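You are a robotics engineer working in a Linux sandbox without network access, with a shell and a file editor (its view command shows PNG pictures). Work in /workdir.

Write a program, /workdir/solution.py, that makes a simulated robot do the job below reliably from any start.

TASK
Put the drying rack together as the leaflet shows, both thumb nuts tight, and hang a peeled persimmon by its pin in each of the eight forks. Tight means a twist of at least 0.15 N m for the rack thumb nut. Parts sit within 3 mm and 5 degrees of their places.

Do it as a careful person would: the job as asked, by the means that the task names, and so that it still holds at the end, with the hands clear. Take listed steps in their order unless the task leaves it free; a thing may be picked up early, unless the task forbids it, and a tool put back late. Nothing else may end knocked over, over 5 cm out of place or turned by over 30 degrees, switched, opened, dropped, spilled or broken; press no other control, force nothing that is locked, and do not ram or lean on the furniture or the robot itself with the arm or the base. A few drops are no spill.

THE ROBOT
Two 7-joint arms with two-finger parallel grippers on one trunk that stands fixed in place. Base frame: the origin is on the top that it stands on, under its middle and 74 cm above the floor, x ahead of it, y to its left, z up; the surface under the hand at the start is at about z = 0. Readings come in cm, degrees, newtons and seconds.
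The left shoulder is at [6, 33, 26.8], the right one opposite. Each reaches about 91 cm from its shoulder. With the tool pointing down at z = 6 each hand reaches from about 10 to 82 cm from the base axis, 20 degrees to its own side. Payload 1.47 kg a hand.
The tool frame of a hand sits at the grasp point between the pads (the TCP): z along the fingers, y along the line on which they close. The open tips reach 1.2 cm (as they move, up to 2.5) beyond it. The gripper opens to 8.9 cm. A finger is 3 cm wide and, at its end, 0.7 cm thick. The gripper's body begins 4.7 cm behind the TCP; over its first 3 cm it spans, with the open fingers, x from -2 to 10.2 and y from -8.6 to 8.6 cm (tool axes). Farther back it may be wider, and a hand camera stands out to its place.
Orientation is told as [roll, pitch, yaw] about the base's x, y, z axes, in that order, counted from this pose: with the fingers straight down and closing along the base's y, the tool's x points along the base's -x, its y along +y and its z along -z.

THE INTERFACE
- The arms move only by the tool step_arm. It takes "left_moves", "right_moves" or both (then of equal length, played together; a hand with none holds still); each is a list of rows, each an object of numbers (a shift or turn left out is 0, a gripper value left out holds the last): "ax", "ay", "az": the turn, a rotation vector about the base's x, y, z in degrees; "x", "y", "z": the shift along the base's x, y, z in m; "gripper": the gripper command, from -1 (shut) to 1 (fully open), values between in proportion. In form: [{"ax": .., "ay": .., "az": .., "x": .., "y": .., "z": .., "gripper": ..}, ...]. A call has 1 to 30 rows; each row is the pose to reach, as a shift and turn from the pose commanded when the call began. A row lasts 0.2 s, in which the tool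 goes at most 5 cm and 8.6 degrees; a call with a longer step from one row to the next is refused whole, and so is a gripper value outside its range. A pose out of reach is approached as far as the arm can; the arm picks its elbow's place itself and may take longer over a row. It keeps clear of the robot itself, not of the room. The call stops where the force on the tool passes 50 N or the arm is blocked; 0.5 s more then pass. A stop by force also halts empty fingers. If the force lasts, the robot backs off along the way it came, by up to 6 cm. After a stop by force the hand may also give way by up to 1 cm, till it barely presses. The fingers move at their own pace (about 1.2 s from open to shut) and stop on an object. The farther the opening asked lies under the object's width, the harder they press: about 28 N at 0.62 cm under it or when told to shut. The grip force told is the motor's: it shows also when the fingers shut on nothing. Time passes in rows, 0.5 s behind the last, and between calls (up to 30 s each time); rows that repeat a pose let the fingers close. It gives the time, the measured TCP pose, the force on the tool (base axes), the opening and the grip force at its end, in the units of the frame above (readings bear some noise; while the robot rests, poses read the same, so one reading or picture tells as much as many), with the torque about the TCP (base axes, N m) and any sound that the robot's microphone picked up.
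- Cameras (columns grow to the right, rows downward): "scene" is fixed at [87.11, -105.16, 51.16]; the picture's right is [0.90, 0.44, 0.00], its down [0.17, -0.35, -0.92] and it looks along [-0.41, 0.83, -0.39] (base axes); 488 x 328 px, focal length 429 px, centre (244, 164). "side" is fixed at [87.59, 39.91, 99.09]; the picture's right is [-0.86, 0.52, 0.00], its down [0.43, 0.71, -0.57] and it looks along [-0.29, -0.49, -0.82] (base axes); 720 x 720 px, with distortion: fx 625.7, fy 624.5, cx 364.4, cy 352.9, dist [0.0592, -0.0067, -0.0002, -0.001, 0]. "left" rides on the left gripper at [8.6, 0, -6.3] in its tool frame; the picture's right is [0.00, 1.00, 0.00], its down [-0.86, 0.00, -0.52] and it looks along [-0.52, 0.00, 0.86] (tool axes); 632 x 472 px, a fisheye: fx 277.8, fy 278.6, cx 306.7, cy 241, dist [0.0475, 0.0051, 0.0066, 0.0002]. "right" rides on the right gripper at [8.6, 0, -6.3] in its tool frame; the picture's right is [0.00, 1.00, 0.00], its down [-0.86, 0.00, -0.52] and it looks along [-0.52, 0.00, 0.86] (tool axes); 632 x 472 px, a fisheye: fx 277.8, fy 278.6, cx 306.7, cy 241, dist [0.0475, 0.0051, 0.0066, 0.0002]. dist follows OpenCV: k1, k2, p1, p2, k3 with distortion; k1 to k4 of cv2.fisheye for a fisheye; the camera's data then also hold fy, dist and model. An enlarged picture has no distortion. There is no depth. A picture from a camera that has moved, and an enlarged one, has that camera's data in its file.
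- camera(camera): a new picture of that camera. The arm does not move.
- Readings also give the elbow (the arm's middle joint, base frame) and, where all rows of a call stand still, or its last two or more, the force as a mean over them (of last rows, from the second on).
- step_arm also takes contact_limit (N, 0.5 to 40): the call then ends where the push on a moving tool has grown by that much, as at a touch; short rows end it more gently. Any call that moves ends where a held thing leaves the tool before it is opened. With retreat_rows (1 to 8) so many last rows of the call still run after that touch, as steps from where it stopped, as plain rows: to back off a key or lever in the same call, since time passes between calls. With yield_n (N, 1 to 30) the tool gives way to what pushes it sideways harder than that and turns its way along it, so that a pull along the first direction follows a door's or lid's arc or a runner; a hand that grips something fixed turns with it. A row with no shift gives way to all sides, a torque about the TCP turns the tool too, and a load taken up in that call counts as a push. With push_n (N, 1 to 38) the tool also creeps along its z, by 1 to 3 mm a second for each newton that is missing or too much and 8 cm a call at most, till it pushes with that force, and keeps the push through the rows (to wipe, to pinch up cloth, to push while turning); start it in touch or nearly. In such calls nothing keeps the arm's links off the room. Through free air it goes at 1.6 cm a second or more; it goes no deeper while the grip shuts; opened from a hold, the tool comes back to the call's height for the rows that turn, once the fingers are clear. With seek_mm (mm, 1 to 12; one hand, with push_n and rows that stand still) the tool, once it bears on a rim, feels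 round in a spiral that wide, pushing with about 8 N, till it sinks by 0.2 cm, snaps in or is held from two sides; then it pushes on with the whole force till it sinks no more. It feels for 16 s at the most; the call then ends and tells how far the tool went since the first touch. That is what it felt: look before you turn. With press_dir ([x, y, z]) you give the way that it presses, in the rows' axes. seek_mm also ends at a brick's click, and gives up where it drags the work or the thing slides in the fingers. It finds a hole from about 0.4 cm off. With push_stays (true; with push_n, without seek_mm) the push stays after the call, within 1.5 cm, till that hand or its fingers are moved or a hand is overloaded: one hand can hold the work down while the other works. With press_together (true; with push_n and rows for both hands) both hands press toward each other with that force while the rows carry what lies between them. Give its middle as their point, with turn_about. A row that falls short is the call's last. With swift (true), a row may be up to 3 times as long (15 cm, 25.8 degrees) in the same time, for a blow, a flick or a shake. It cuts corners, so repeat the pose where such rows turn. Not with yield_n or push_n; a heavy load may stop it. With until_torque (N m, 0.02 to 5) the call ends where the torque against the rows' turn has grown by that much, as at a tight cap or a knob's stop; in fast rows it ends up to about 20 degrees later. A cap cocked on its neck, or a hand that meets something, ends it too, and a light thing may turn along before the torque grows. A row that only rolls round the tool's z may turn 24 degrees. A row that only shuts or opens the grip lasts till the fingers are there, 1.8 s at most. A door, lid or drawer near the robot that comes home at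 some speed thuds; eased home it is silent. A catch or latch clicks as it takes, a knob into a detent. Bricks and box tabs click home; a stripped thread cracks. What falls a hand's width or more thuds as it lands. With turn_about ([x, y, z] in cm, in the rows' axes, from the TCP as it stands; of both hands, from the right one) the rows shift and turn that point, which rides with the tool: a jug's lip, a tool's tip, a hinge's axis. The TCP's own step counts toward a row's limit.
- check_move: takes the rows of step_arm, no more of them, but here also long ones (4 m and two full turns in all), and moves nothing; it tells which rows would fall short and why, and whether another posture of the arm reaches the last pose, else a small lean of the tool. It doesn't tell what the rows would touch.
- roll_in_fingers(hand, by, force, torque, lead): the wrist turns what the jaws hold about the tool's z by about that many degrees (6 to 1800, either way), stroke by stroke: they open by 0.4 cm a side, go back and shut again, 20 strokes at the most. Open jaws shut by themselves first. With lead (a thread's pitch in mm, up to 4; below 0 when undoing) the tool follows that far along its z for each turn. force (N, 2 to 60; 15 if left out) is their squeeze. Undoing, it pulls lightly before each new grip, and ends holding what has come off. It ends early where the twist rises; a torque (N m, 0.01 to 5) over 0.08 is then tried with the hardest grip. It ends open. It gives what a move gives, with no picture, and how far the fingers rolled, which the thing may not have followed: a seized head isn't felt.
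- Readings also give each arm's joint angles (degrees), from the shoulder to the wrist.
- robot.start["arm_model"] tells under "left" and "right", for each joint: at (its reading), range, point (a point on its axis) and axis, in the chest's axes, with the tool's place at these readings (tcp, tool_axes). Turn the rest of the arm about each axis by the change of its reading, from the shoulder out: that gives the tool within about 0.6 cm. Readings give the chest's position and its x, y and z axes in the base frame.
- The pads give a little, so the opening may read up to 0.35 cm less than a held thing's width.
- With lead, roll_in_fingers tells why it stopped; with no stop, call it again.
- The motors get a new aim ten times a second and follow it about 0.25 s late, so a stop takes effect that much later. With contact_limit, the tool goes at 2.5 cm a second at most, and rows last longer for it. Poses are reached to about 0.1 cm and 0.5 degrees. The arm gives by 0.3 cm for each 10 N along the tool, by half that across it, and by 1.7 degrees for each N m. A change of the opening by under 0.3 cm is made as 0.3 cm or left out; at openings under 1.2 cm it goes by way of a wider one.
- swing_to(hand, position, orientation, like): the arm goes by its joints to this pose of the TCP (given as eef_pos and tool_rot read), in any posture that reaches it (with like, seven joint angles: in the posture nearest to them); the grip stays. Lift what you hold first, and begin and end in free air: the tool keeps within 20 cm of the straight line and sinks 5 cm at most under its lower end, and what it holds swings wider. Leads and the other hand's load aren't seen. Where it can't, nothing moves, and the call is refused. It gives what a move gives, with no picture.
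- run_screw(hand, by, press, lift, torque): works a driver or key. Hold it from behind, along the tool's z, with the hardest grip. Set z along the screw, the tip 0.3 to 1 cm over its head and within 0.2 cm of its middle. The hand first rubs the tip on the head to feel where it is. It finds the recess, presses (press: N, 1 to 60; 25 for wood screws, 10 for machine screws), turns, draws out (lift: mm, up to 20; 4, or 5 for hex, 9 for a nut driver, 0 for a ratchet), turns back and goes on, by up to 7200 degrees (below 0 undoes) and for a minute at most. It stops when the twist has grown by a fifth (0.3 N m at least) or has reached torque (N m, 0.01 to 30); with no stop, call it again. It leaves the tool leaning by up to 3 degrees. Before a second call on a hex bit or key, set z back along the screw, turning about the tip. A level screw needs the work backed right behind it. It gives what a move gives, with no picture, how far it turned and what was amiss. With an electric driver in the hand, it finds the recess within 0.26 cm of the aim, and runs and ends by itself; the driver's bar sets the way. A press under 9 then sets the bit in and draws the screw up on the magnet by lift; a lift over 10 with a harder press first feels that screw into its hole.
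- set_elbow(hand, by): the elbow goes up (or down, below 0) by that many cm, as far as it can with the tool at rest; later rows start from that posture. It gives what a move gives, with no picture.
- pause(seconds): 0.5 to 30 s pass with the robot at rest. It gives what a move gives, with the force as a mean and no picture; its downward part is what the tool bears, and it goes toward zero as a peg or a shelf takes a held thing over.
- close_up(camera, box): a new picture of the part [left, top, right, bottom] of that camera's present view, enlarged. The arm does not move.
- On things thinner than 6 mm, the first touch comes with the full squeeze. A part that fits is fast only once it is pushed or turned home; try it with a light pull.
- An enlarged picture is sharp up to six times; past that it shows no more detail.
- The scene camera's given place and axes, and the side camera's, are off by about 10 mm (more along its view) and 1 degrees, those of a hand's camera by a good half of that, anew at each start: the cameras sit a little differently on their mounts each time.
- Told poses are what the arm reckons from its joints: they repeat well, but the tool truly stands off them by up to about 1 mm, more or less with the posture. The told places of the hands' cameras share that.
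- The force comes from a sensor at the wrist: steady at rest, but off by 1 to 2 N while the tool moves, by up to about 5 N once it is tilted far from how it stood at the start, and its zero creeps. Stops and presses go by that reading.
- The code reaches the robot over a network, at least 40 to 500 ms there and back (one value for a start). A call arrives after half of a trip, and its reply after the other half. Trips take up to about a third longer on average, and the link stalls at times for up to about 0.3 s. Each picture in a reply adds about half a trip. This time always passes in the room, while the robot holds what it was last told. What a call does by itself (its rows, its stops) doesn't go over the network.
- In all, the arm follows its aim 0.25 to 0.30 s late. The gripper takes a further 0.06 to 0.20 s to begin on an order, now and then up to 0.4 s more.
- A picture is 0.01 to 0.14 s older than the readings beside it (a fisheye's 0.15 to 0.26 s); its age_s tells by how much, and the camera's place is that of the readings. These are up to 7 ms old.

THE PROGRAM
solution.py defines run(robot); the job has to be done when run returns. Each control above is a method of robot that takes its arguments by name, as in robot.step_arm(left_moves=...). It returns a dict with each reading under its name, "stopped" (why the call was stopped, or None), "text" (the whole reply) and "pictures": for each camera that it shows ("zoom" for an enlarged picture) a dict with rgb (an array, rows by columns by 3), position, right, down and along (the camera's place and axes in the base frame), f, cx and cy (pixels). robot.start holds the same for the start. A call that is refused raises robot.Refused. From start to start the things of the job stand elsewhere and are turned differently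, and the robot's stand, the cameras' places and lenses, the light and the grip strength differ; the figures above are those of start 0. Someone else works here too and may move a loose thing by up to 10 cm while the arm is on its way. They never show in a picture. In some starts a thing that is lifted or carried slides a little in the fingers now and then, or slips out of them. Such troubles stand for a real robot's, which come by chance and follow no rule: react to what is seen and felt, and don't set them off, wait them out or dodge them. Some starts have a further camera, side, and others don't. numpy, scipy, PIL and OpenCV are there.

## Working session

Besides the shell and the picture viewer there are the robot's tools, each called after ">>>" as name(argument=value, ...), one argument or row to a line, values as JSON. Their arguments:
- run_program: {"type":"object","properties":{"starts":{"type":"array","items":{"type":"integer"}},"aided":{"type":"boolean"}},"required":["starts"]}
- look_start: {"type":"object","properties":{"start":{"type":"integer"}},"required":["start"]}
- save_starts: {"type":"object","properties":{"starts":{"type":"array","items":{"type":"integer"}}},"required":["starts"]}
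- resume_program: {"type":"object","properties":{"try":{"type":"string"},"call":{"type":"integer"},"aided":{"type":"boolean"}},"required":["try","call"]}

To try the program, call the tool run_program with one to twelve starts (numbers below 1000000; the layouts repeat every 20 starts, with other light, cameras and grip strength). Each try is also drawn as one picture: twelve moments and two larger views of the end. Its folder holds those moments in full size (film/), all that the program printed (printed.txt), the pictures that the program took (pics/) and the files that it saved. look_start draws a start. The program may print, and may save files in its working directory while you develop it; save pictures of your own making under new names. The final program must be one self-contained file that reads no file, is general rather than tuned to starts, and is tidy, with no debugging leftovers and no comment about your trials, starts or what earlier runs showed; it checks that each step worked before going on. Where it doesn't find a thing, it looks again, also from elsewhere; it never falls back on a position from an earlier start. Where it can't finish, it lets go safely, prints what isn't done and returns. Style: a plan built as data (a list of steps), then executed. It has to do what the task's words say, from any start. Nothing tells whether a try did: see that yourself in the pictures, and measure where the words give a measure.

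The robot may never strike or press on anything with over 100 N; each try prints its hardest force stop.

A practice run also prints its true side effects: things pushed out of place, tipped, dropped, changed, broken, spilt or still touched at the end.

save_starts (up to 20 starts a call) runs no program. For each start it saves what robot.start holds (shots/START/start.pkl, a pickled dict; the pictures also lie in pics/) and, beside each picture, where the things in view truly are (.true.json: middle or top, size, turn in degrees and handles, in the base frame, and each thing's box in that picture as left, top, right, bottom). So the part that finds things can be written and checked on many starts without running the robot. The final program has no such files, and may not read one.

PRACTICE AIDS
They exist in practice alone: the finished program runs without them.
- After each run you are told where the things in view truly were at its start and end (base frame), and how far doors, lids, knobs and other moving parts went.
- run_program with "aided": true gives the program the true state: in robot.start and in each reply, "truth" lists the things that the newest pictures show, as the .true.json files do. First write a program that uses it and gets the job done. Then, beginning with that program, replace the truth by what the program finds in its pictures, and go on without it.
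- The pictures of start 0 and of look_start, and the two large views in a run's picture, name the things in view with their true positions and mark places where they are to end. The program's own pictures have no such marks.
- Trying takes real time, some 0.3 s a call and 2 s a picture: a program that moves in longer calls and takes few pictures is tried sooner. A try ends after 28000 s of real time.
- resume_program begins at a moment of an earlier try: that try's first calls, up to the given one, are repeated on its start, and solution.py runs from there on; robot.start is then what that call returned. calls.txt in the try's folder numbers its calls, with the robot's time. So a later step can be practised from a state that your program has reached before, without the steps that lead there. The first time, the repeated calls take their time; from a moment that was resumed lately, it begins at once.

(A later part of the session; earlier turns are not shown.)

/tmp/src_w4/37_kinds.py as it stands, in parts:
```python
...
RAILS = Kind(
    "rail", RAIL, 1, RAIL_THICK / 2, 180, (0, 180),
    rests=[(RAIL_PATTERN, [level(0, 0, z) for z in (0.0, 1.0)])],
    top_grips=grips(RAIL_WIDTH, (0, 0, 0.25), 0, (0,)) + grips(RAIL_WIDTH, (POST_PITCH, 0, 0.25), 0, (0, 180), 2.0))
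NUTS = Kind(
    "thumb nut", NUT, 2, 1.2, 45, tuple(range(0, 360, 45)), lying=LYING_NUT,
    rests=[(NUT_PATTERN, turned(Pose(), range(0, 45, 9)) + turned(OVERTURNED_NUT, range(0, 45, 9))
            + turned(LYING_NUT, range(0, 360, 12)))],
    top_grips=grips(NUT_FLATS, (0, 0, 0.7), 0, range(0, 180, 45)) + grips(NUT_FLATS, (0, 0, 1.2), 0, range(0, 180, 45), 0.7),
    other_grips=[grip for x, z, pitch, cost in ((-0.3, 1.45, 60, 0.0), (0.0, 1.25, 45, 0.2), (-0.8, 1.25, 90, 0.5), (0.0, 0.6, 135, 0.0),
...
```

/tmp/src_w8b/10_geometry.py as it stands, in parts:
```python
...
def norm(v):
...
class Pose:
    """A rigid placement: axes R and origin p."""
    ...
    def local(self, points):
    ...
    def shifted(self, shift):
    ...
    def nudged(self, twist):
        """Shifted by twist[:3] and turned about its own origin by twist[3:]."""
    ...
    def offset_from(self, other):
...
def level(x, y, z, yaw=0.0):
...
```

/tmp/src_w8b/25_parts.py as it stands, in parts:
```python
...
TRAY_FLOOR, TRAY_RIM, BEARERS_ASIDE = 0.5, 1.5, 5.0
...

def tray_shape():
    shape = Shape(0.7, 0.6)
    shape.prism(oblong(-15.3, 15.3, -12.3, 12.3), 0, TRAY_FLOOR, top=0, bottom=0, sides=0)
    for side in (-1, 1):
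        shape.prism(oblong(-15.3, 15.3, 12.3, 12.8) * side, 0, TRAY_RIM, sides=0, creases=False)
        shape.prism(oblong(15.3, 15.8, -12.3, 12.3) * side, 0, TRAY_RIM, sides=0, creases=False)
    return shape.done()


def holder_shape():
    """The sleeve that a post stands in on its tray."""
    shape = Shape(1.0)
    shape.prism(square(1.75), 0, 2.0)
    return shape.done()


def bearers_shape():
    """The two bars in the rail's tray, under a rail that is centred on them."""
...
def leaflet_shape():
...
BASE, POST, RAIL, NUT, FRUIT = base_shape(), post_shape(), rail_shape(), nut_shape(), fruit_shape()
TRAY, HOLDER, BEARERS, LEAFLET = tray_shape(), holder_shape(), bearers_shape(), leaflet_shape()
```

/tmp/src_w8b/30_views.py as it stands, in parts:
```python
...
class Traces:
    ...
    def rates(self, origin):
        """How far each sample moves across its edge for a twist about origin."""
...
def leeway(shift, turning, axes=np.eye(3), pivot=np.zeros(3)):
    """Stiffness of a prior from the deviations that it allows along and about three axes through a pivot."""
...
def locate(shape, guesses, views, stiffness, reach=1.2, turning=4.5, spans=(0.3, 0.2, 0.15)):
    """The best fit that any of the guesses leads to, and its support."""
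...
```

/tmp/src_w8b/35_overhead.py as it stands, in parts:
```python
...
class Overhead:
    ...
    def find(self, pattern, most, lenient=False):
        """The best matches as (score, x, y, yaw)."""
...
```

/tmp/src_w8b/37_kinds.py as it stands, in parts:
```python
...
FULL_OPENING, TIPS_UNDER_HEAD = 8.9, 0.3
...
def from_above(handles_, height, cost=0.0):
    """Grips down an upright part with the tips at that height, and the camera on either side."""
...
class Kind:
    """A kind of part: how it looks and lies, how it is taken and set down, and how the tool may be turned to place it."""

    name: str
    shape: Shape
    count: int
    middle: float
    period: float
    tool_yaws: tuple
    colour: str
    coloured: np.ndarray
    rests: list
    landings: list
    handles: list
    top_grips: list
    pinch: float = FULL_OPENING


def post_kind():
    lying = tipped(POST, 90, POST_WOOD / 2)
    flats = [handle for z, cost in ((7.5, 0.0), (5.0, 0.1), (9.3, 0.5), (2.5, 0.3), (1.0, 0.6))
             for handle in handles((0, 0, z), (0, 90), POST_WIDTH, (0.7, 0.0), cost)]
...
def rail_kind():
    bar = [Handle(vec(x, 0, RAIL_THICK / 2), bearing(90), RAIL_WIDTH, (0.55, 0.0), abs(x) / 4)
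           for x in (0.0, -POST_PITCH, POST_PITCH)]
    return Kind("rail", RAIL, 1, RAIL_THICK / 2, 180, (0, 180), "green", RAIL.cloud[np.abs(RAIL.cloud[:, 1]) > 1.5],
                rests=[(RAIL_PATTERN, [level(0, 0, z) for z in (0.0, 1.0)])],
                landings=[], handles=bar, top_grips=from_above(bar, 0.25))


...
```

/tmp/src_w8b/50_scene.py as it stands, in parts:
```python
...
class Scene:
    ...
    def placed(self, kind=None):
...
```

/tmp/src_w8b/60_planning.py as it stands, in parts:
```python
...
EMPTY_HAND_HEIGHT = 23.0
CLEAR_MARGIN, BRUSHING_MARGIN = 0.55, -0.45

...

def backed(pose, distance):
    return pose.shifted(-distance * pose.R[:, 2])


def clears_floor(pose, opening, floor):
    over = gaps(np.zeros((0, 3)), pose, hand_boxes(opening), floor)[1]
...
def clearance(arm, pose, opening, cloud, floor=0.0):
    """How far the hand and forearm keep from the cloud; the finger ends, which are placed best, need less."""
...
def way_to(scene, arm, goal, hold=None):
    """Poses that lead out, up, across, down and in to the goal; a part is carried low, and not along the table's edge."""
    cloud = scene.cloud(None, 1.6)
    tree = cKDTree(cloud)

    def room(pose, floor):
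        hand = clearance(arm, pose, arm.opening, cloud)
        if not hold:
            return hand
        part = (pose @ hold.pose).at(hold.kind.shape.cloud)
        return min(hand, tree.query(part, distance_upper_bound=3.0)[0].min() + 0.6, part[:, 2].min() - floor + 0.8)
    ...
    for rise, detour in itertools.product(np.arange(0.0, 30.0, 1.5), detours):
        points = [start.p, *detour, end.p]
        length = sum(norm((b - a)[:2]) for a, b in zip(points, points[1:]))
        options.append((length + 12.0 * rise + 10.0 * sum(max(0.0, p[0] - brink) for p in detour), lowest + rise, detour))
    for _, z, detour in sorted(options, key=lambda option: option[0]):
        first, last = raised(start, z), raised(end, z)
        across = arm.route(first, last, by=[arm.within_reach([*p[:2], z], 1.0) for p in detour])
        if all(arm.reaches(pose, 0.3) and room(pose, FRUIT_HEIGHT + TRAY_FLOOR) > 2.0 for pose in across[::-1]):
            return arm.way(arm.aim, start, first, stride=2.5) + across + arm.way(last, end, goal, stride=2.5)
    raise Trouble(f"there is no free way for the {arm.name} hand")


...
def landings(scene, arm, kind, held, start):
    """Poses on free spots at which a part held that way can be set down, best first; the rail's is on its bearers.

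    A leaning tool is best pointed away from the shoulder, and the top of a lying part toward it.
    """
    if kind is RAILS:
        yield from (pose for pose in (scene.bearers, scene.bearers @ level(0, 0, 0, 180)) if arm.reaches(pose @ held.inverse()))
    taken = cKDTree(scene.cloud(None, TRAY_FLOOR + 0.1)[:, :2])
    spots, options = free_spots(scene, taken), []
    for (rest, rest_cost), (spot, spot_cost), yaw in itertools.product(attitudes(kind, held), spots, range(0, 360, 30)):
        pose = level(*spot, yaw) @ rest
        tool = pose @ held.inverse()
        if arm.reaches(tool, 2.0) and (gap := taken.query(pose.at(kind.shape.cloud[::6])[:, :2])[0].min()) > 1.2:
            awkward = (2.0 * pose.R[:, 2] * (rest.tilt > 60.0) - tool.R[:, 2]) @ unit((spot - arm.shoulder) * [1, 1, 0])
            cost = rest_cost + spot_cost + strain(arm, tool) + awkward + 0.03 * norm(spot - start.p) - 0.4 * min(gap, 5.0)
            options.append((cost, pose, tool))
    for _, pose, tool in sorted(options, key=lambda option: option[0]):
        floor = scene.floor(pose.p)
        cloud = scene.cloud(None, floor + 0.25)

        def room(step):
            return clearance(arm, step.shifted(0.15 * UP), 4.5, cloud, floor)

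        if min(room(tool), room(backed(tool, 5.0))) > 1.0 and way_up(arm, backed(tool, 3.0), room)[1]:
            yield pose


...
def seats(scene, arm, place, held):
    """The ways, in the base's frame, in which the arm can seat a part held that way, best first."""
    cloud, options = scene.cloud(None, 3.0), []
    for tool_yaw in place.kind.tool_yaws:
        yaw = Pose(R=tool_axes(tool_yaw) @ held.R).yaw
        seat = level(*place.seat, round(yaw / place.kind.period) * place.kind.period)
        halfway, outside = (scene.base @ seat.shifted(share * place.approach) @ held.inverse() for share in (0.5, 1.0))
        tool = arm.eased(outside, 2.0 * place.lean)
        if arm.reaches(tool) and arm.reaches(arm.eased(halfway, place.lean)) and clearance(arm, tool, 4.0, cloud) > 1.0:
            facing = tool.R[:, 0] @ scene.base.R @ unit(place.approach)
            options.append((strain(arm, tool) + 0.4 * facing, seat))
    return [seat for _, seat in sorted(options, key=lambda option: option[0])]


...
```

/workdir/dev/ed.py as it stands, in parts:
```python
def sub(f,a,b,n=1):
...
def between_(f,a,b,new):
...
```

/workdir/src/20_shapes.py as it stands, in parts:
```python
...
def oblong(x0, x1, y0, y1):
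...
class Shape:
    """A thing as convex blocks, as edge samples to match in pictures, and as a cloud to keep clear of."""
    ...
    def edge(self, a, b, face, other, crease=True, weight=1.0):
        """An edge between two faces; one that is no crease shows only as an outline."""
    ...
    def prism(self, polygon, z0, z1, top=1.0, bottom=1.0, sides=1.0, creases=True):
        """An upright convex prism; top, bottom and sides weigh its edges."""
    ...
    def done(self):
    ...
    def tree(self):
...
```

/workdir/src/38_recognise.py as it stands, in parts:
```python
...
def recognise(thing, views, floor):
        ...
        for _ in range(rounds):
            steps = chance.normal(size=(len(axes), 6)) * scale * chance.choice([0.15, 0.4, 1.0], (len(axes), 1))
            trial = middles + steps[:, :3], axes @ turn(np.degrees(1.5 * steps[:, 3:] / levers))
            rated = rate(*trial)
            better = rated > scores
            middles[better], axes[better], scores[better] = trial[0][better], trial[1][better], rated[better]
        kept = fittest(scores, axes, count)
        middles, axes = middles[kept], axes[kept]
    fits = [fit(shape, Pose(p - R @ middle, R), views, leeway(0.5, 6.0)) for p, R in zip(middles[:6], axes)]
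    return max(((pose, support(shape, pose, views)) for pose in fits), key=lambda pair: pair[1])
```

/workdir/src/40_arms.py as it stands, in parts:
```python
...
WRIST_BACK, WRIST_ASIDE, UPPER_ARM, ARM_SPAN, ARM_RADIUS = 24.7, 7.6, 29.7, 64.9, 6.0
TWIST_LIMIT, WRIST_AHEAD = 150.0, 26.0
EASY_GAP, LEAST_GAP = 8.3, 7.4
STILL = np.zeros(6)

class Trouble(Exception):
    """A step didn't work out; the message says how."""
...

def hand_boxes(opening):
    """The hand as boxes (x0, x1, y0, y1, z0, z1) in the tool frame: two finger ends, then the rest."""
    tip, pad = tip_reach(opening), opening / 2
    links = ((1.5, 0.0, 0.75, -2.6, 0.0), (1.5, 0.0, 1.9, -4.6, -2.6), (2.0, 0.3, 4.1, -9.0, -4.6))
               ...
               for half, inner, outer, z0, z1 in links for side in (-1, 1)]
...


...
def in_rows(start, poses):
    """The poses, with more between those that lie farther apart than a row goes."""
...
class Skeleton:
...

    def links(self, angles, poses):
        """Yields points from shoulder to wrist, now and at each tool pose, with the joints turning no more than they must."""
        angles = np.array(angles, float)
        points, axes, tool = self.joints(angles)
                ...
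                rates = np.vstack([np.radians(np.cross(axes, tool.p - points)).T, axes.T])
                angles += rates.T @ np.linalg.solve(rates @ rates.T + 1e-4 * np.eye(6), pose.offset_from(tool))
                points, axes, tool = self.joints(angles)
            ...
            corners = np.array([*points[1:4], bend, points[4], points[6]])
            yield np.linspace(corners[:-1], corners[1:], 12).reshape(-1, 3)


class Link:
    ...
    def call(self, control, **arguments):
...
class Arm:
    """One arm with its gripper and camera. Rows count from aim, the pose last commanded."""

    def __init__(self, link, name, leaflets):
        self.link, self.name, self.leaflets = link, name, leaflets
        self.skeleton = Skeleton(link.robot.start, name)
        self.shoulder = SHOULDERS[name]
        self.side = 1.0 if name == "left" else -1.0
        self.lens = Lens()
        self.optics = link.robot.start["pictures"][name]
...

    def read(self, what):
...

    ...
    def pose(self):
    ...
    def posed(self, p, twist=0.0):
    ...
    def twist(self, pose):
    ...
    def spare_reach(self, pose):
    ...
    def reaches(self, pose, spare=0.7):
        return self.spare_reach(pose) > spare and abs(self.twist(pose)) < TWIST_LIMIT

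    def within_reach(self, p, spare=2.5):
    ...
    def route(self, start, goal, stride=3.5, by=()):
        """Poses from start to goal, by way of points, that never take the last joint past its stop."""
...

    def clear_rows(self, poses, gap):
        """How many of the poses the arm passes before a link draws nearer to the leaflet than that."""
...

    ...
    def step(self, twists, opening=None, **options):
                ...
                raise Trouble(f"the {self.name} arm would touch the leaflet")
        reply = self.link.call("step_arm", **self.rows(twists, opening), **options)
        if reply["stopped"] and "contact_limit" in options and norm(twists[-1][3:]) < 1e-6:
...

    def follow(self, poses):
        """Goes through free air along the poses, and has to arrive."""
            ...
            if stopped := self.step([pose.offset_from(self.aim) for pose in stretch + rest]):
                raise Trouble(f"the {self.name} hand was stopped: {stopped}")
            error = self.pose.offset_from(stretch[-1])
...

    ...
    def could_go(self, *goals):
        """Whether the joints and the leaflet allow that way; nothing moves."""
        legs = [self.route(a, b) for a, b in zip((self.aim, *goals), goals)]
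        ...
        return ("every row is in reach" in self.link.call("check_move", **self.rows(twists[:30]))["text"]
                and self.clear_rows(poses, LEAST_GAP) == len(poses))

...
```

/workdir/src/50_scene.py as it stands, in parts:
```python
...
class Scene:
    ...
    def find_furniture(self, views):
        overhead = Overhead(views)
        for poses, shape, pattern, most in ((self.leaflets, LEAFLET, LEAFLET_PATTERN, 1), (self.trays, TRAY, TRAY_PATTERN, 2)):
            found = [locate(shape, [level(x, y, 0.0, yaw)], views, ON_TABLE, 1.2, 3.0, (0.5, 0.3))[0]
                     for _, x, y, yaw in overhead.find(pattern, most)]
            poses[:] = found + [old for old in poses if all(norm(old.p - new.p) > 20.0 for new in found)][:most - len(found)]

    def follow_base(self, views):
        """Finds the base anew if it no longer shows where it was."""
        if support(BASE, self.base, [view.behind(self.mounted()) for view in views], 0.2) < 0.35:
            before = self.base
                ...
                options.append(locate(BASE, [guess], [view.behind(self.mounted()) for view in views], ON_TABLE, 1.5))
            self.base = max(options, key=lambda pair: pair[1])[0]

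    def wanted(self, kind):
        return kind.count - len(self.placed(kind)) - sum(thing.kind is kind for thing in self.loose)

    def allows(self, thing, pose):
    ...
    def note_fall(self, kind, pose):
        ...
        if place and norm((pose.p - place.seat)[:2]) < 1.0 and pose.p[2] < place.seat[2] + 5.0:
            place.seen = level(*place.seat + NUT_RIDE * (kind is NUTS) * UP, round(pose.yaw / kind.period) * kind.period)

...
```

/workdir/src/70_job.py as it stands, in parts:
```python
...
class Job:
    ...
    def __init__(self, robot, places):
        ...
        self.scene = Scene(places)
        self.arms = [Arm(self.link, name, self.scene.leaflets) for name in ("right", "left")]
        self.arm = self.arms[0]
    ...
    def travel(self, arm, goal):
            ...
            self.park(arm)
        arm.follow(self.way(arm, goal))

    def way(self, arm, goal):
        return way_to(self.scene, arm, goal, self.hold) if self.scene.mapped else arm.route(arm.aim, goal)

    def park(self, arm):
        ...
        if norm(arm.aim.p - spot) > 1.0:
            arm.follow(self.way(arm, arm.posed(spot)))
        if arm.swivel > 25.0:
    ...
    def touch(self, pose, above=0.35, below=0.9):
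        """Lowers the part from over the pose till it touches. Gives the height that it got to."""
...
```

```bash
cd /workdir; grep -n "FORK_PLACES =\|POST_PITCH" src/25_parts.py | head -3; cat > /tmp/e4.py <<'E'
exec(open('/workdir/dev/ed.py').read())
f='40_arms.py'
sub(f,'''TWIST_LIMIT, WRIST_AHEAD = 150.0, 26.0
EASY_GAP, LEAST_GAP = 8.3, 7.4
''','''TWIST_LIMIT, WRIST_AHEAD, WRIST_OUT = 150.0, 26.0, 30.0
LEAST_GAP, EASY_GAP, EASY_SWIVEL = 7.4, 8.3, 55.0
''')
sub(f,'''def hand_boxes(opening):''','''def backed(pose, distance):
    return pose.shifted(-distance * pose.R[:, 2])


def hand_boxes(opening):''')
sub('60_planning.py','''def backed(pose, distance):
    return pose.shifted(-distance * pose.R[:, 2])


''','')
sub(f,'''    def links(self, angles, poses):
        """Yields points from shoulder to wrist, now and at each tool pose, with the joints turning no more than they must."""
''','''    def postures(self, angles, poses):
        """Yields the angles and points from shoulder to wrist, now and at each tool pose, as the joints turn least."""
''')
sub(f,'''                angles += rates.T @''','''                angles = angles + rates.T @''')
sub(f,'''            yield np.linspace(corners[:-1]''','''            yield angles, np.linspace(corners[:-1]''')
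sub(f,'''    """One arm with its gripper and camera. Rows count from aim, the pose last commanded."""

    def __init__(self, link, name, leaflets):
        self.link, self.name, self.leaflets = link, name, leaflets
''','''    """One arm with its gripper and camera. Rows count from aim, the pose last commanded.

    obstacles() gives the tall things that its links have to keep off, as shapes with their poses.
    """

    def __init__(self, link, name, obstacles):
        self.link, self.name, self.obstacles = link, name, obstacles
''')
sub(f,'''        return self.spare_reach(pose) > spare and abs(self.twist(pose)) < TWIST_LIMIT
''','''        wrist = backed(pose, WRIST_BACK).p - self.shoulder
        folded = wrist[2] < -2.0 and norm(wrist[:2]) < WRIST_OUT
        return self.spare_reach(pose) > spare and abs(self.twist(pose)) < TWIST_LIMIT and not folded
''')
between_(f,'''    def clear_rows(''','''        reply = self.link.call("step_arm"''','''    def free_rows(self, poses, gap=LEAST_GAP, swivel=180.0):
        """How many of the poses the arm passes before a link draws that near to something or the upper arm turns that far."""
        angles, links = map(np.array, zip(*self.skeleton.postures(self.read("joint angles"), poses)))
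        aside = [shape.tree.query(pose.local(links), distance_upper_bound=10.0)[0].min(1) for shape, pose in self.obstacles()]
        room, turned_by = np.min([links[..., 2].min(1) + LEAST_GAP - ARM_RADIUS, *aside], axis=0), np.abs(angles[:, 2])
        free = (room[1:] > min(gap, room[0] - 0.2)) & (turned_by[1:] < max(swivel, turned_by[0] + 2.0))
        return len(poses) if free.all() else int(np.argmin(free))

    def raise_elbow(self):
        self.link.call("set_elbow", hand=self.name, by=20.0)

    def step(self, twists, opening=None, **options):
        """Plays rows given as twists from the aim, with the elbow up if it has to be. Gives why it was stopped, or None."""
        poses = [self.aim.nudged(np.asarray(twist, float)) for twist in twists]
        if self.free_rows(poses) < len(poses):
            self.raise_elbow()
            if self.free_rows(poses) < len(poses):
                raise Trouble(f"the {self.name} arm would touch something")
''')
between_(f,'''    def follow(self, poses):''','''                raise Trouble(f"the {self.name} hand was stopped''','''    def follow(self, poses, gently=False):
        """Goes through free air along the poses, and has to arrive; gently, it goes slowly and stops at a touch."""
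        poses, options = in_rows(self.aim, poses), {"contact_limit": 12.0} if gently else {}
        while poses:
            if self.free_rows(poses[:4], EASY_GAP, EASY_SWIVEL) < len(poses[:4]):
                self.raise_elbow()
            count = max(4, self.free_rows(poses[:22], EASY_GAP, EASY_SWIVEL))
            stretch, poses = in_rows(self.aim, poses[:count]), poses[count:]
            rest, slack = ([], 3.0) if poses else (stretch[-1:], 1.0)
            if stopped := self.step([pose.offset_from(self.aim) for pose in stretch + rest], **options):
''')
sub(f,'''"""Whether the joints and the leaflet allow that way; nothing moves."""''','''"""Whether the joints and the links' room allow that way; nothing moves."""''')
sub(f,'''self.clear_rows(poses, LEAST_GAP) == len(poses))''','''self.free_rows(poses) == len(poses))''')
f='70_job.py'
sub(f,'self.scene.leaflets) for name','self.scene.mounted) for name')
sub(f,'''        arm.follow(self.way(arm, goal))

    def way(self, arm, goal):
        return way_to(self.scene, arm, goal, self.hold) if self.scene.mapped else arm.route(arm.aim, goal)
''','''        self.move(arm, goal)

    def move(self, arm, goal):
        """Goes round what is known to be there, gently where the hand has little room."""
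        legs = way_to(self.scene, arm, goal, self.hold) if self.scene.mapped else [(False, arm.route(arm.aim, goal))]
        for tight, group in itertools.groupby(legs, lambda leg: leg[0]):
            arm.follow([pose for _, poses in group for pose in poses], tight)
''')
sub(f,'''            arm.follow(self.way(arm, arm.posed(spot)))''','''            self.move(arm, arm.posed(spot))''')
f='60_planning.py'
sub(f,'''    """Poses that lead out, up, across, down and in to the goal; a part is carried low, and not along the table's edge."""
''','''    """Legs that lead out and up, across, and down and in to the goal, each as whether it is tight and its poses.

    A part is carried low, and not along the table's edge.
    """
''')
sub(f,'''            return arm.way(arm.aim, start, first, stride=2.5) + across + arm.way(last, end, goal, stride=2.5)
''','''            legs = arm.way(arm.aim, start, first, stride=2.5), across, arm.way(last, end, goal, stride=2.5)
            return [(min(clearance(arm, pose, arm.opening, cloud) for pose in leg) < TIGHT_ROOM, leg) for leg in legs if leg]
''')
sub(f,'CLEAR_MARGIN, BRUSHING_MARGIN = 0.55, -0.45','CLEAR_MARGIN, BRUSHING_MARGIN, TIGHT_ROOM = 0.55, -0.45, 1.5')
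sub(f,'''    if kind is RAILS:
        yield from''','''    if kind is RAILS and norm(start.at(held.p) - scene.bearers.p) > 1.0:
        yield from''')
sub('37_kinds.py','top_grips=from_above(bar, 0.25))','top_grips=from_above(bar[:1], 0.25))')
sub('38_recognise.py','''    fits = [fit(shape, Pose(p - R @ middle, R), views, leeway(0.5, 6.0)) for p, R in zip(middles[:6], axes)]
''','''    best = [Pose(p - R @ middle, R) for p, R in zip(middles[:6], axes)]
    one_fork_on = [best[0] @ level(side * FORK_PITCH, 0, 0) for side in (-1, 1) if kind is RAILS]
    fits = [fit(shape, pose, views, leeway(0.5, 6.0)) for pose in best + one_fork_on]
''')
f='25_parts.py'
between_(f,'def tray_shape():','def holder_shape','''def tray_shape(rim):
    """The rim is rounded, so that its edges show narrower than it is."""
    shape = Shape(0.7, 0.6)
    shape.prism(oblong(-15.3, 15.3, -12.3, 12.3), 0, TRAY_FLOOR, top=0, bottom=0, sides=0)
    for side in (-1, 1):
        shape.prism(oblong(-15.3, 15.3, 12.3, 12.3 + rim) * side, 0, TRAY_RIM, sides=0, creases=False)
        shape.prism(oblong(15.3, 15.3 + rim, -12.3, 12.3) * side, 0, TRAY_RIM, sides=0, creases=False)
    return shape.done()


''')
sub(f,'TRAY, HOLDER, BEARERS, LEAFLET = tray_shape(), holder_shape(), bearers_shape(), leaflet_shape()','''TRAY, TRAY_OUTLINE = tray_shape(0.8), tray_shape(0.5)
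HOLDER, BEARERS, LEAFLET = holder_shape(), bearers_shape(), leaflet_shape()''')
f='50_scene.py'
between_(f,'''        for poses, shape, pattern, most in ((self.leaflets''','''    def follow_base''','''        for poses, shape, pattern, most in ((self.leaflets, LEAFLET, LEAFLET_PATTERN, 1),
                                            (self.trays, TRAY_OUTLINE, TRAY_PATTERN, 2)):
            fits = [locate(shape, [level(x, y, 0.0, yaw)], views, ON_TABLE, 1.2, 3.0, (0.5, 0.3))[0]
                    for _, x, y, yaw in overhead.find(pattern, most)]
            found = [level(*pose.p[:2], 0.0, pose.yaw) for pose in fits]
            poses[:] = found + [old for old in poses if all(norm(old.p - new.p) > 20.0 for new in found)][:most - len(found)]

''')
sub(f,'''        """Finds the base anew if it no longer shows where it was."""''','''        """Finds the base anew if it no longer shows where it was; the parts on it are then expected in their seats."""''')
sub(f,'''            self.base = max(options, key=lambda pair: pair[1])[0]
''','''            self.base = max(options, key=lambda pair: pair[1])[0]
            for place in self.placed():
                yaw = place.seen.yaw if place.kind is NUTS else place.kind.squared(place.seen.yaw)
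                place.seen = level(*place.seat[:2], place.seen.p[2], yaw)
''')
sub(f,'round(pose.yaw / kind.period) * kind.period)','kind.squared(pose.yaw))')
sub('60_planning.py','round(yaw / place.kind.period) * place.kind.period)','place.kind.squared(yaw))')
sub('37_kinds.py','''    pinch: float = FULL_OPENING
''','''    pinch: float = FULL_OPENING

    def squared(self, yaw):
        """The nearest yaw at which the part lines up with the base."""
        return round(yaw / self.period) * self.period
''')
E
python3 /tmp/e4.py; sed -n 1,16p src/25_parts.py; grep -n "TRAY\b" src/*.py
```

```text
4:BASE_TOP, SOCKET_TOP, POST_PITCH = 2.0, 4.8, 8.0
18:        shape.prism(square(1.74) + [side * POST_PITCH, 0], BASE_TOP, SOCKET_TOP, bottom=0)
19:        shape.line(square(1.055) + [side * POST_PITCH, 0], SOCKET_TOP - 0.01, 2.0)
# --------------------------------------------------------------------- parts

TRAY_FLOOR, TRAY_RIM, BEARERS_ASIDE = 0.5, 1.5, 5.0
BASE_TOP, SOCKET_TOP, POST_PITCH = 2.0, 4.8, 8.0
POST_WOOD, POST_LENGTH, POST_WIDTH = 10.5, 13.2, 2.0
RAIL_THICK, RAIL_WIDTH, RAIL_SEAT = 1.6, 2.4, BASE_TOP + POST_WOOD
FORK_PLACES, FORK_TOP, FORK_SEAT = (-12.0, -4.0, 4.0, 12.0), 0.5, 4.55
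NUT_HEIGHT, NUT_BOSS, NUT_FLATS, NUT_PITCH, NUT_RIDE = 1.9, 0.6, 2.6, 0.1, 0.58
FRUIT_HEIGHT, FRUIT_SHOULDER, FRUIT_MIDDLE = 6.5, 4.5, 2.2
HEAD_WIDTH, HEAD_THICK = 1.6, 0.3


def base_shape():
    shape = Shape(0.5, 0.8)
    shape.prism(oblong(-14, 14, -7.5, 7.5), 0, BASE_TOP, top=0, bottom=0, sides=0)
    for side in (-1, 1):
src/25_parts.py:102:TRAY, TRAY_OUTLINE = tray_shape(0.8), tray_shape(0.5)
src/50_scene.py:67:        return [(BASE, self.base), *((TRAY, pose) for pose in self.trays), *((HOLDER, pose) for pose in self.holders),
src/50_scene.py:77:                or shape is not TRAY and np.linalg.norm(pose.at(shape.cloud[::7]) - p, axis=1).min() < 14.0]
src/60_planning.py:201:    brink = max((tray.at(TRAY.points)[:, 0].max() for tray in scene.trays), default=AREA[1]) - 4.0
src/60_planning.py:218:    outline = ConvexHull(np.vstack([pose.at(shape.cloud)[:, :2] for shape, pose in scene.solids() if shape in (TRAY, BASE)]))
```

```bash
cd /workdir; ls; ls src dev; wc -l src/*; cat dev/mk.sh; sed -n 1,20p src/25_parts.py; grep -n FORK_PITCH src/*
```

```text
__pycache__
dev
pics
runs
shots
solution.py
src
start0
dev:
base.py
col.py
det.py
devtools.py
drops.py
ds.py
e1.py
e10.py
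e11.py
e12.py
e13.py
e14.py
e15.py
e2.py
e3.py
e4.py
e5.py
e6.py
e7.py
e8.py
e9.py
ed.py
elbow.py
lib.py
mk.sh
mont.py
off.py
peek.py
steps.py
sum.sh
sum2.sh
trace.py
unused.py

src:
00_head.py
10_geometry.py
20_shapes.py
25_parts.py
30_views.py
35_overhead.py
37_kinds.py
38_recognise.py
40_arms.py
50_scene.py
60_planning.py
70_job.py
80_plan.py
    19 src/00_head.py
    95 src/10_geometry.py
   126 src/20_shapes.py
   105 src/25_parts.py
   258 src/30_views.py
   134 src/35_overhead.py
   153 src/37_kinds.py
    89 src/38_recognise.py
   333 src/40_arms.py
   204 src/50_scene.py
   290 src/60_planning.py
   533 src/70_job.py
    65 src/80_plan.py
  2404 total
#!/bin/sh
cd /workdir; if [ -z "$1" ]; then cat src/*.py > solution.py; else cat src/*.py dev/devtools.py "$@" > solution.py; fi; python3 -m py_compile solution.py
# --------------------------------------------------------------------- parts

TRAY_FLOOR, TRAY_RIM, BEARERS_ASIDE = 0.5, 1.5, 5.0
BASE_TOP, SOCKET_TOP, POST_PITCH = 2.0, 4.8, 8.0
POST_WOOD, POST_LENGTH, POST_WIDTH = 10.5, 13.2, 2.0
RAIL_THICK, RAIL_WIDTH, RAIL_SEAT = 1.6, 2.4, BASE_TOP + POST_WOOD
FORK_PLACES, FORK_TOP, FORK_SEAT = (-12.0, -4.0, 4.0, 12.0), 0.5, 4.55
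NUT_HEIGHT, NUT_BOSS, NUT_FLATS, NUT_PITCH, NUT_RIDE = 1.9, 0.6, 2.6, 0.1, 0.58
FRUIT_HEIGHT, FRUIT_SHOULDER, FRUIT_MIDDLE = 6.5, 4.5, 2.2
HEAD_WIDTH, HEAD_THICK = 1.6, 0.3


def base_shape():
    shape = Shape(0.5, 0.8)
    shape.prism(oblong(-14, 14, -7.5, 7.5), 0, BASE_TOP, top=0, bottom=0, sides=0)
    for side in (-1, 1):
        shape.line(oblong(-13, 13, side * 2.41, side * 6.79), BASE_TOP + 0.04)
        shape.prism(square(1.74) + [side * POST_PITCH, 0], BASE_TOP, SOCKET_TOP, bottom=0)
        shape.line(square(1.055) + [side * POST_PITCH, 0], SOCKET_TOP - 0.01, 2.0)
    return shape.done()
src/38_recognise.py:85:    one_fork_on = [best[0] @ level(side * FORK_PITCH, 0, 0) for side in (-1, 1) if kind is RAILS]
```

```bash
cd /workdir; cat src/40_arms.py
```

```text
# ---------------------------------------------------------------------- arms

SHOULDERS = {"left": vec(6.0, 33.0, 26.8), "right": vec(6.0, -33.0, 26.8)}
WRIST_BACK, WRIST_ASIDE, UPPER_ARM, ARM_SPAN, ARM_RADIUS = 24.7, 7.6, 29.7, 64.9, 6.0
TWIST_LIMIT, WRIST_AHEAD, WRIST_OUT = 150.0, 26.0, 30.0
LEAST_GAP, EASY_GAP, EASY_SWIVEL = 7.4, 8.3, 55.0
STILL = np.zeros(6)


class Trouble(Exception):
    """A step didn't work out; the message says how."""


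def tool_axes(yaw, lean=(0.0, 0.0, 0.0)):
    return turn(lean) @ spin(yaw) @ TOOL_DOWN


def yaw_and_lean(axes):
    lean = between(-UP, axes[:, 2])
    return heading((turn(-lean) @ axes @ TOOL_DOWN)[:, 0]), lean


def backed(pose, distance):
    return pose.shifted(-distance * pose.R[:, 2])


def hand_boxes(opening):
    """The hand as boxes (x0, x1, y0, y1, z0, z1) in the tool frame: two finger ends, then the rest."""
    tip, pad = tip_reach(opening), opening / 2
    links = ((1.5, 0.0, 0.75, -2.6, 0.0), (1.5, 0.0, 1.9, -4.6, -2.6), (2.0, 0.3, 4.1, -9.0, -4.6))
    fingers = [(-half, half, *sorted((side * (pad + inner), side * (pad + outer))), tip + z0, tip + z1)
               for half, inner, outer, z0, z1 in links for side in (-1, 1)]
    body = [(-2.0, 2.0, -5.2, 5.2, -6.3, -4.7), (-3.8, 3.8, -5.2, 5.2, -16.0, -6.3),
            (-6.5, -3.5, -2.2, 2.2, -15.0, -9.5), (-4.6, 4.6, -4.6, 4.6, -26.0, -16.0)]
    camera = (3.0, 10.4, -2.2, 2.2, -10.5, -4.7)
    return np.array([*fingers, *body, camera])


def box_corners(box):
    return np.array(list(itertools.product(box[0:2], box[2:4], box[4:6])))


@functools.lru_cache(maxsize=None)
def hand_screen(opening):
    """The hand as its own camera sees it."""
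    shape = Shape(1.0, 1.5)
    for box in hand_boxes(opening)[:-1]:
        shape.block(box_corners(box))
    return shape.done()


def in_rows(start, poses):
    """The poses, with more between those that lie farther apart than a row goes."""
    rows = []
    for a, b in zip([start, *poses], poses):
        twist = b.offset_from(a)
        count = math.ceil(max(norm(twist[:3]) / 4.8, norm(twist[3:]) / 8.4))
        rows += [a.nudged(twist * k / count) for k in range(1, count)] + [b]
    return rows


class Skeleton:
    """An arm's chain of joints, to foresee where its links go."""

    def __init__(self, start, name):
        self.model = start["arm_model"][name]
        self.chest = Pose(start["chest position"], np.transpose(start["chest axes"]))

    def joints(self, angles):
        """The points and axes of the joints, and the tool's pose."""
        model, frame, points, axes = self.model, self.chest, [], []
        for angle, point, axis in zip(angles - model["at"], np.array(model["point"]), unit(model["axis"])):
            points.append(frame.at(point))
            axes.append(frame.R @ axis)
            frame = frame @ Pose(point, turn(angle * axis)) @ Pose(-point)
        return np.array(points), np.array(axes), frame @ Pose(model["tcp"], np.transpose(model["tool_axes"]))

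    def postures(self, angles, poses):
        """Yields the angles and points from shoulder to wrist, now and at each tool pose, as the joints turn least."""
        angles = np.array(angles, float)
        points, axes, tool = self.joints(angles)
        for pose in [tool, *poses]:
            for _ in range(2):
                rates = np.vstack([np.radians(np.cross(axes, tool.p - points)).T, axes.T])
                angles = angles + rates.T @ np.linalg.solve(rates @ rates.T + 1e-4 * np.eye(6), pose.offset_from(tool))
                points, axes, tool = self.joints(angles)
            bend = points[4] - axes[4] * ((points[4] - points[3]) @ axes[4])
            corners = np.array([*points[1:4], bend, points[4], points[6]])
            yield angles, np.linspace(corners[:-1], corners[1:], 12).reshape(-1, 3)


class Link:
    """The robot, with its newest readings."""

    def __init__(self, robot):
        self.robot = robot
        self.readings = robot.start

    def call(self, control, **arguments):
        try:
            reply = getattr(self.robot, control)(**arguments)
        except self.robot.Refused as refusal:
            raise Trouble(f"{control} was refused: {refusal}") from None
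        if "left_eef_pos" in reply:
            self.readings = reply
        return reply


class Arm:
    """One arm with its gripper and camera. Rows count from aim, the pose last commanded.

    obstacles() gives the tall things that its links have to keep off, as shapes with their poses.
    """

    def __init__(self, link, name, obstacles):
        self.link, self.name, self.obstacles = link, name, obstacles
        self.skeleton = Skeleton(link.robot.start, name)
        self.shoulder = SHOULDERS[name]
        self.side = 1.0 if name == "left" else -1.0
        self.lens = Lens()
        self.optics = link.robot.start["pictures"][name]
        self.mount = self.pose.inverse() @ View(self.optics, self.lens).told
        self.aim = self.pose

    def read(self, what):
        return self.link.readings[f"{self.name}_{what}"]

    @property
    def pose(self):
        angles = Rotation.from_euler("xyz", self.read("tool_rot"), degrees=True)
        return Pose(self.read("eef_pos"), angles.as_matrix() @ TOOL_DOWN)

    @property
    def opening(self):
        return float(self.read("opening"))

    @property
    def squeeze(self):
        return float(self.read("gripper_force"))

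    @property
    def force(self):
        return np.array(self.read("contact_force"), float)

    @property
    def swivel(self):
        """How far the upper arm has turned from the posture with the elbow up."""
        return abs(self.read("joint angles")[2])

    def neutral_yaw(self, p):
        """The yaw at which the last joint is in the middle of its range."""
        return heading(p - self.shoulder) + 180.0

    def posed(self, p, twist=0.0):
        return Pose(p, tool_axes(self.neutral_yaw(np.asarray(p, float)) + twist))

    def twist(self, pose):
        return wrap(yaw_and_lean(pose.R)[0] - self.neutral_yaw(pose.p))

    def spare_reach(self, pose):
        along = pose.R[:, 2]
        wrist = pose.p - WRIST_BACK * along - self.shoulder
        depth = wrist @ along
        return ARM_SPAN - math.hypot(depth, norm(wrist - depth * along) - WRIST_ASIDE)

    def reaches(self, pose, spare=0.7):
        wrist = backed(pose, WRIST_BACK).p - self.shoulder
        folded = wrist[2] < -2.0 and norm(wrist[:2]) < WRIST_OUT
        return self.spare_reach(pose) > spare and abs(self.twist(pose)) < TWIST_LIMIT and not folded

    def within_reach(self, p, spare=2.5):
        """The point itself, or the nearest one toward the shoulder that the tool reaches pointing down."""
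        p = np.array(p, float)
        while self.spare_reach(self.posed(p)) < spare:
            p[:2] += unit((self.shoulder - p)[:2])
        return p

    def eased(self, pose, most=30.0):
        """The pose, leaning outward about the finger tips by as much as the arm needs to reach it."""
        axis, tips = np.cross(unit((pose.p - self.shoulder) * [1, 1, 0]), UP), vec(0.0, 0.0, tip_reach(0.0))
        for lean in np.arange(most + 0.5):
            leaning = Pose(pose.at(tips), turn(lean * axis) @ pose.R) @ Pose(-tips)
            if self.spare_reach(leaning) > 0.75:
                break
        return leaning

    def forearm(self, pose):
        """Points along the forearm, from the wrist toward the raised elbow."""
        along = pose.R[:, 2]
        back = pose.p - WRIST_BACK * along
        inward = self.shoulder - back
        wrist = back + WRIST_ASIDE * unit(inward - (inward @ along) * along)
        way, span = unit(wrist - self.shoulder), norm(wrist - self.shoulder)
        ahead = min((span ** 2 + UPPER_ARM ** 2 - (ARM_SPAN - UPPER_ARM) ** 2) / (2 * span), UPPER_ARM)
        elbow = self.shoulder + ahead * way + math.sqrt(max(UPPER_ARM ** 2 - ahead ** 2, 0.0)) * unit(UP - way[2] * way)
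        return np.linspace(wrist, elbow, 8)

    def route(self, start, goal, stride=3.5, by=()):
        """Poses from start to goal, by way of points, that never take the last joint past its stop."""
        corners = np.array([start.p, *by, goal.p])
        lengths = np.r_[0.0, np.cumsum(np.linalg.norm(np.diff(corners, axis=0), axis=1) + 1e-9)]
        turn0, turn1 = (np.r_[self.twist(pose), yaw_and_lean(pose.R)[1]] for pose in (start, goal))
        count = math.ceil(lengths[-1] / stride + (abs(turn1[0] - turn0[0]) + norm(turn1[1:] - turn0[1:])) / 7.5)
        poses = []
        for share in np.arange(1, count + 1) / count:
            p = vec(*(np.interp(share * lengths[-1], lengths, corners[:, axis]) for axis in range(3)))
            twist, *lean = turn0 + share * (turn1 - turn0)
            poses.append(Pose(p, tool_axes(self.neutral_yaw(p) + twist, lean)))
        return poses

    def way(self, start, *goals, stride=3.5):
        """The routes from goal to goal, joined."""
        legs = [(a, b) for a, b in zip((start, *goals), goals) if norm(b.offset_from(a)) > 1e-3]
        return [pose for a, b in legs for pose in self.route(a, b, stride)]

    def rows(self, twists, opening=None):
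        names, scales = ("x", "y", "z", "ax", "ay", "az"), (0.01, 0.01, 0.01, 1, 1, 1)
        grip = {} if opening is None else {"gripper": float(np.clip(2 * opening / FULL_OPENING - 1, -1, 1))}
        return {f"{self.name}_moves": [dict(zip(names, map(float, np.multiply(twist, scales))), **grip) for twist in twists]}

    def free_rows(self, poses, gap=LEAST_GAP, swivel=180.0):
        """How many of the poses the arm passes before a link draws that near to something or the upper arm turns that far."""
        angles, links = map(np.array, zip(*self.skeleton.postures(self.read("joint angles"), poses)))
        aside = [shape.tree.query(pose.local(links), distance_upper_bound=10.0)[0].min(1) for shape, pose in self.obstacles()]
        room, turned_by = np.min([links[..., 2].min(1) + LEAST_GAP - ARM_RADIUS, *aside], axis=0), np.abs(angles[:, 2])
        free = (room[1:] > min(gap, room[0] - 0.2)) & (turned_by[1:] < max(swivel, turned_by[0] + 2.0))
        return len(poses) if free.all() else int(np.argmin(free))

    def raise_elbow(self):
        self.link.call("set_elbow", hand=self.name, by=20.0)

    def step(self, twists, opening=None, **options):
        """Plays rows given as twists from the aim, with the elbow up if it has to be. Gives why it was stopped, or None."""
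        poses = [self.aim.nudged(np.asarray(twist, float)) for twist in twists]
        if self.free_rows(poses) < len(poses):
            self.raise_elbow()
            if self.free_rows(poses) < len(poses):
                raise Trouble(f"the {self.name} arm would touch something")
        reply = self.link.call("step_arm", **self.rows(twists, opening), **options)
        if reply["stopped"] and "contact_limit" in options and norm(twists[-1][3:]) < 1e-6:
            way = unit(poses[-1].p - self.aim.p)
            self.aim = self.aim.shifted(way * (way @ (self.pose.p - self.aim.p)))
        elif reply["stopped"] or "push_n" in options or "yield_n" in options:
            self.aim = self.pose
        else:
            self.aim = poses[-1]
        error = self.pose.offset_from(self.aim)
        if norm(error[:3]) > 0.4 or norm(error[3:]) > 2.5:
            self.aim = self.pose
        return reply["stopped"]

    def follow(self, poses, gently=False):
        """Goes through free air along the poses, and has to arrive; gently, it goes slowly and stops at a touch."""
        poses, options = in_rows(self.aim, poses), {"contact_limit": 12.0} if gently else {}
        while poses:
            if self.free_rows(poses[:4], EASY_GAP, EASY_SWIVEL) < len(poses[:4]):
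                self.raise_elbow()
            count = max(4, self.free_rows(poses[:22], EASY_GAP, EASY_SWIVEL))
            stretch, poses = in_rows(self.aim, poses[:count]), poses[count:]
            rest, slack = ([], 3.0) if poses else (stretch[-1:], 1.0)
            if stopped := self.step([pose.offset_from(self.aim) for pose in stretch + rest], **options):
                raise Trouble(f"the {self.name} hand was stopped: {stopped}")
            error = self.pose.offset_from(stretch[-1])
            if norm(error[:3]) > slack or norm(error[3:]) > 4.0 * slack:
                raise Trouble(f"the {self.name} hand fell short of its goal")

    def go(self, *goals, stride=3.5):
        self.follow(self.way(self.aim, *goals, stride=stride) or [self.aim])

    def slide(self, p):
        """A straight move that leaves the tool's axes as they are."""
        self.follow([Pose(q, self.aim.R) for q in np.linspace(self.aim.p, p, 2 + int(norm(p - self.aim.p) / 3.5))[1:]])

    def could_go(self, *goals):
        """Whether the joints and the links' room allow that way; nothing moves."""
        legs = [self.route(a, b) for a, b in zip((self.aim, *goals), goals)]
        poses = [pose for leg in legs for pose in leg]
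        twists = [pose.offset_from(self.aim) for leg in legs for pose in leg[::-5][::-1]]
        return ("every row is in reach" in self.link.call("check_move", **self.rows(twists[:30]))["text"]
                and self.free_rows(poses) == len(poses))

    def feel(self, shift, limit, stride=0.5):
        """A straight move that ends at a touch of that many newtons. Gives why it was stopped, or None."""
        count = int(np.clip(math.ceil(norm(shift) / stride), 1, 29))
        shares = [*(np.arange(1, count + 1) / count), 1.0]
        return self.step([np.r_[share * np.asarray(shift), 0, 0, 0] for share in shares], contact_limit=limit)

    def roll(self, angle, rate, **options):
        """Turns about the tool's z, clockwise as seen along the fingers."""
        count = math.ceil(abs(angle) / rate)
        return self.step([np.r_[0, 0, 0, self.aim.R[:, 2] * angle * k / count] for k in range(1, count + 1)], **options)

    def grip(self, opening):
        self.step([STILL], opening)

    def wait(self, seconds=0.5):
        self.link.call("pause", seconds=seconds)

    def screens(self):
        return [(hand_screen(round(self.opening, 1)), self.pose)]

    def wide_view(self):
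        picture = self.link.call("camera", camera=self.name)["pictures"][self.name]
        return View(picture, self.lens, self.screens())

    def outlook(self, pose):
        """A view with no picture in it, as the camera would have it with the tool at that pose."""
        view = View(self.optics, self.lens)
        view.told = pose @ self.mount
        return view

    def close_view(self, points, border=1.0):
        """An enlarged picture of the given points with some room about them."""
        whole = self.outlook(self.pose)
        points = np.asarray(points, float).reshape(-1, 3)
        pixels = whole.project(points)
        room = border * whole.focal[0] / np.linalg.norm(points - whole.eye.p, axis=1).min()
        low, high = pixels.min(0) - room, pixels.max(0) + room
        half = float(np.clip((high - low).max() / 2, 45, 200))
        middle = np.clip((low + high) / 2, half, whole.size - half)
        box = [int(v) for v in (*(middle - half), *(middle + half))]
        picture = self.link.call("close_up", camera=self.name, box=box)["pictures"]["zoom"]
        return View(picture, self.lens, self.screens())

    def unfold(self, position):
        """Swings to the position with the elbow up and the last joint mid-range."""
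        outward = heading(position - self.shoulder)
        self.link.call("swing_to", hand=self.name, position=[float(v) for v in position],
                       orientation=[0.0, 0.0, float(wrap(outward + 180.0))], like=[-self.side * outward, 0, 0, 110, 0, 75, 0])
        self.wait()
        self.aim = self.pose
```

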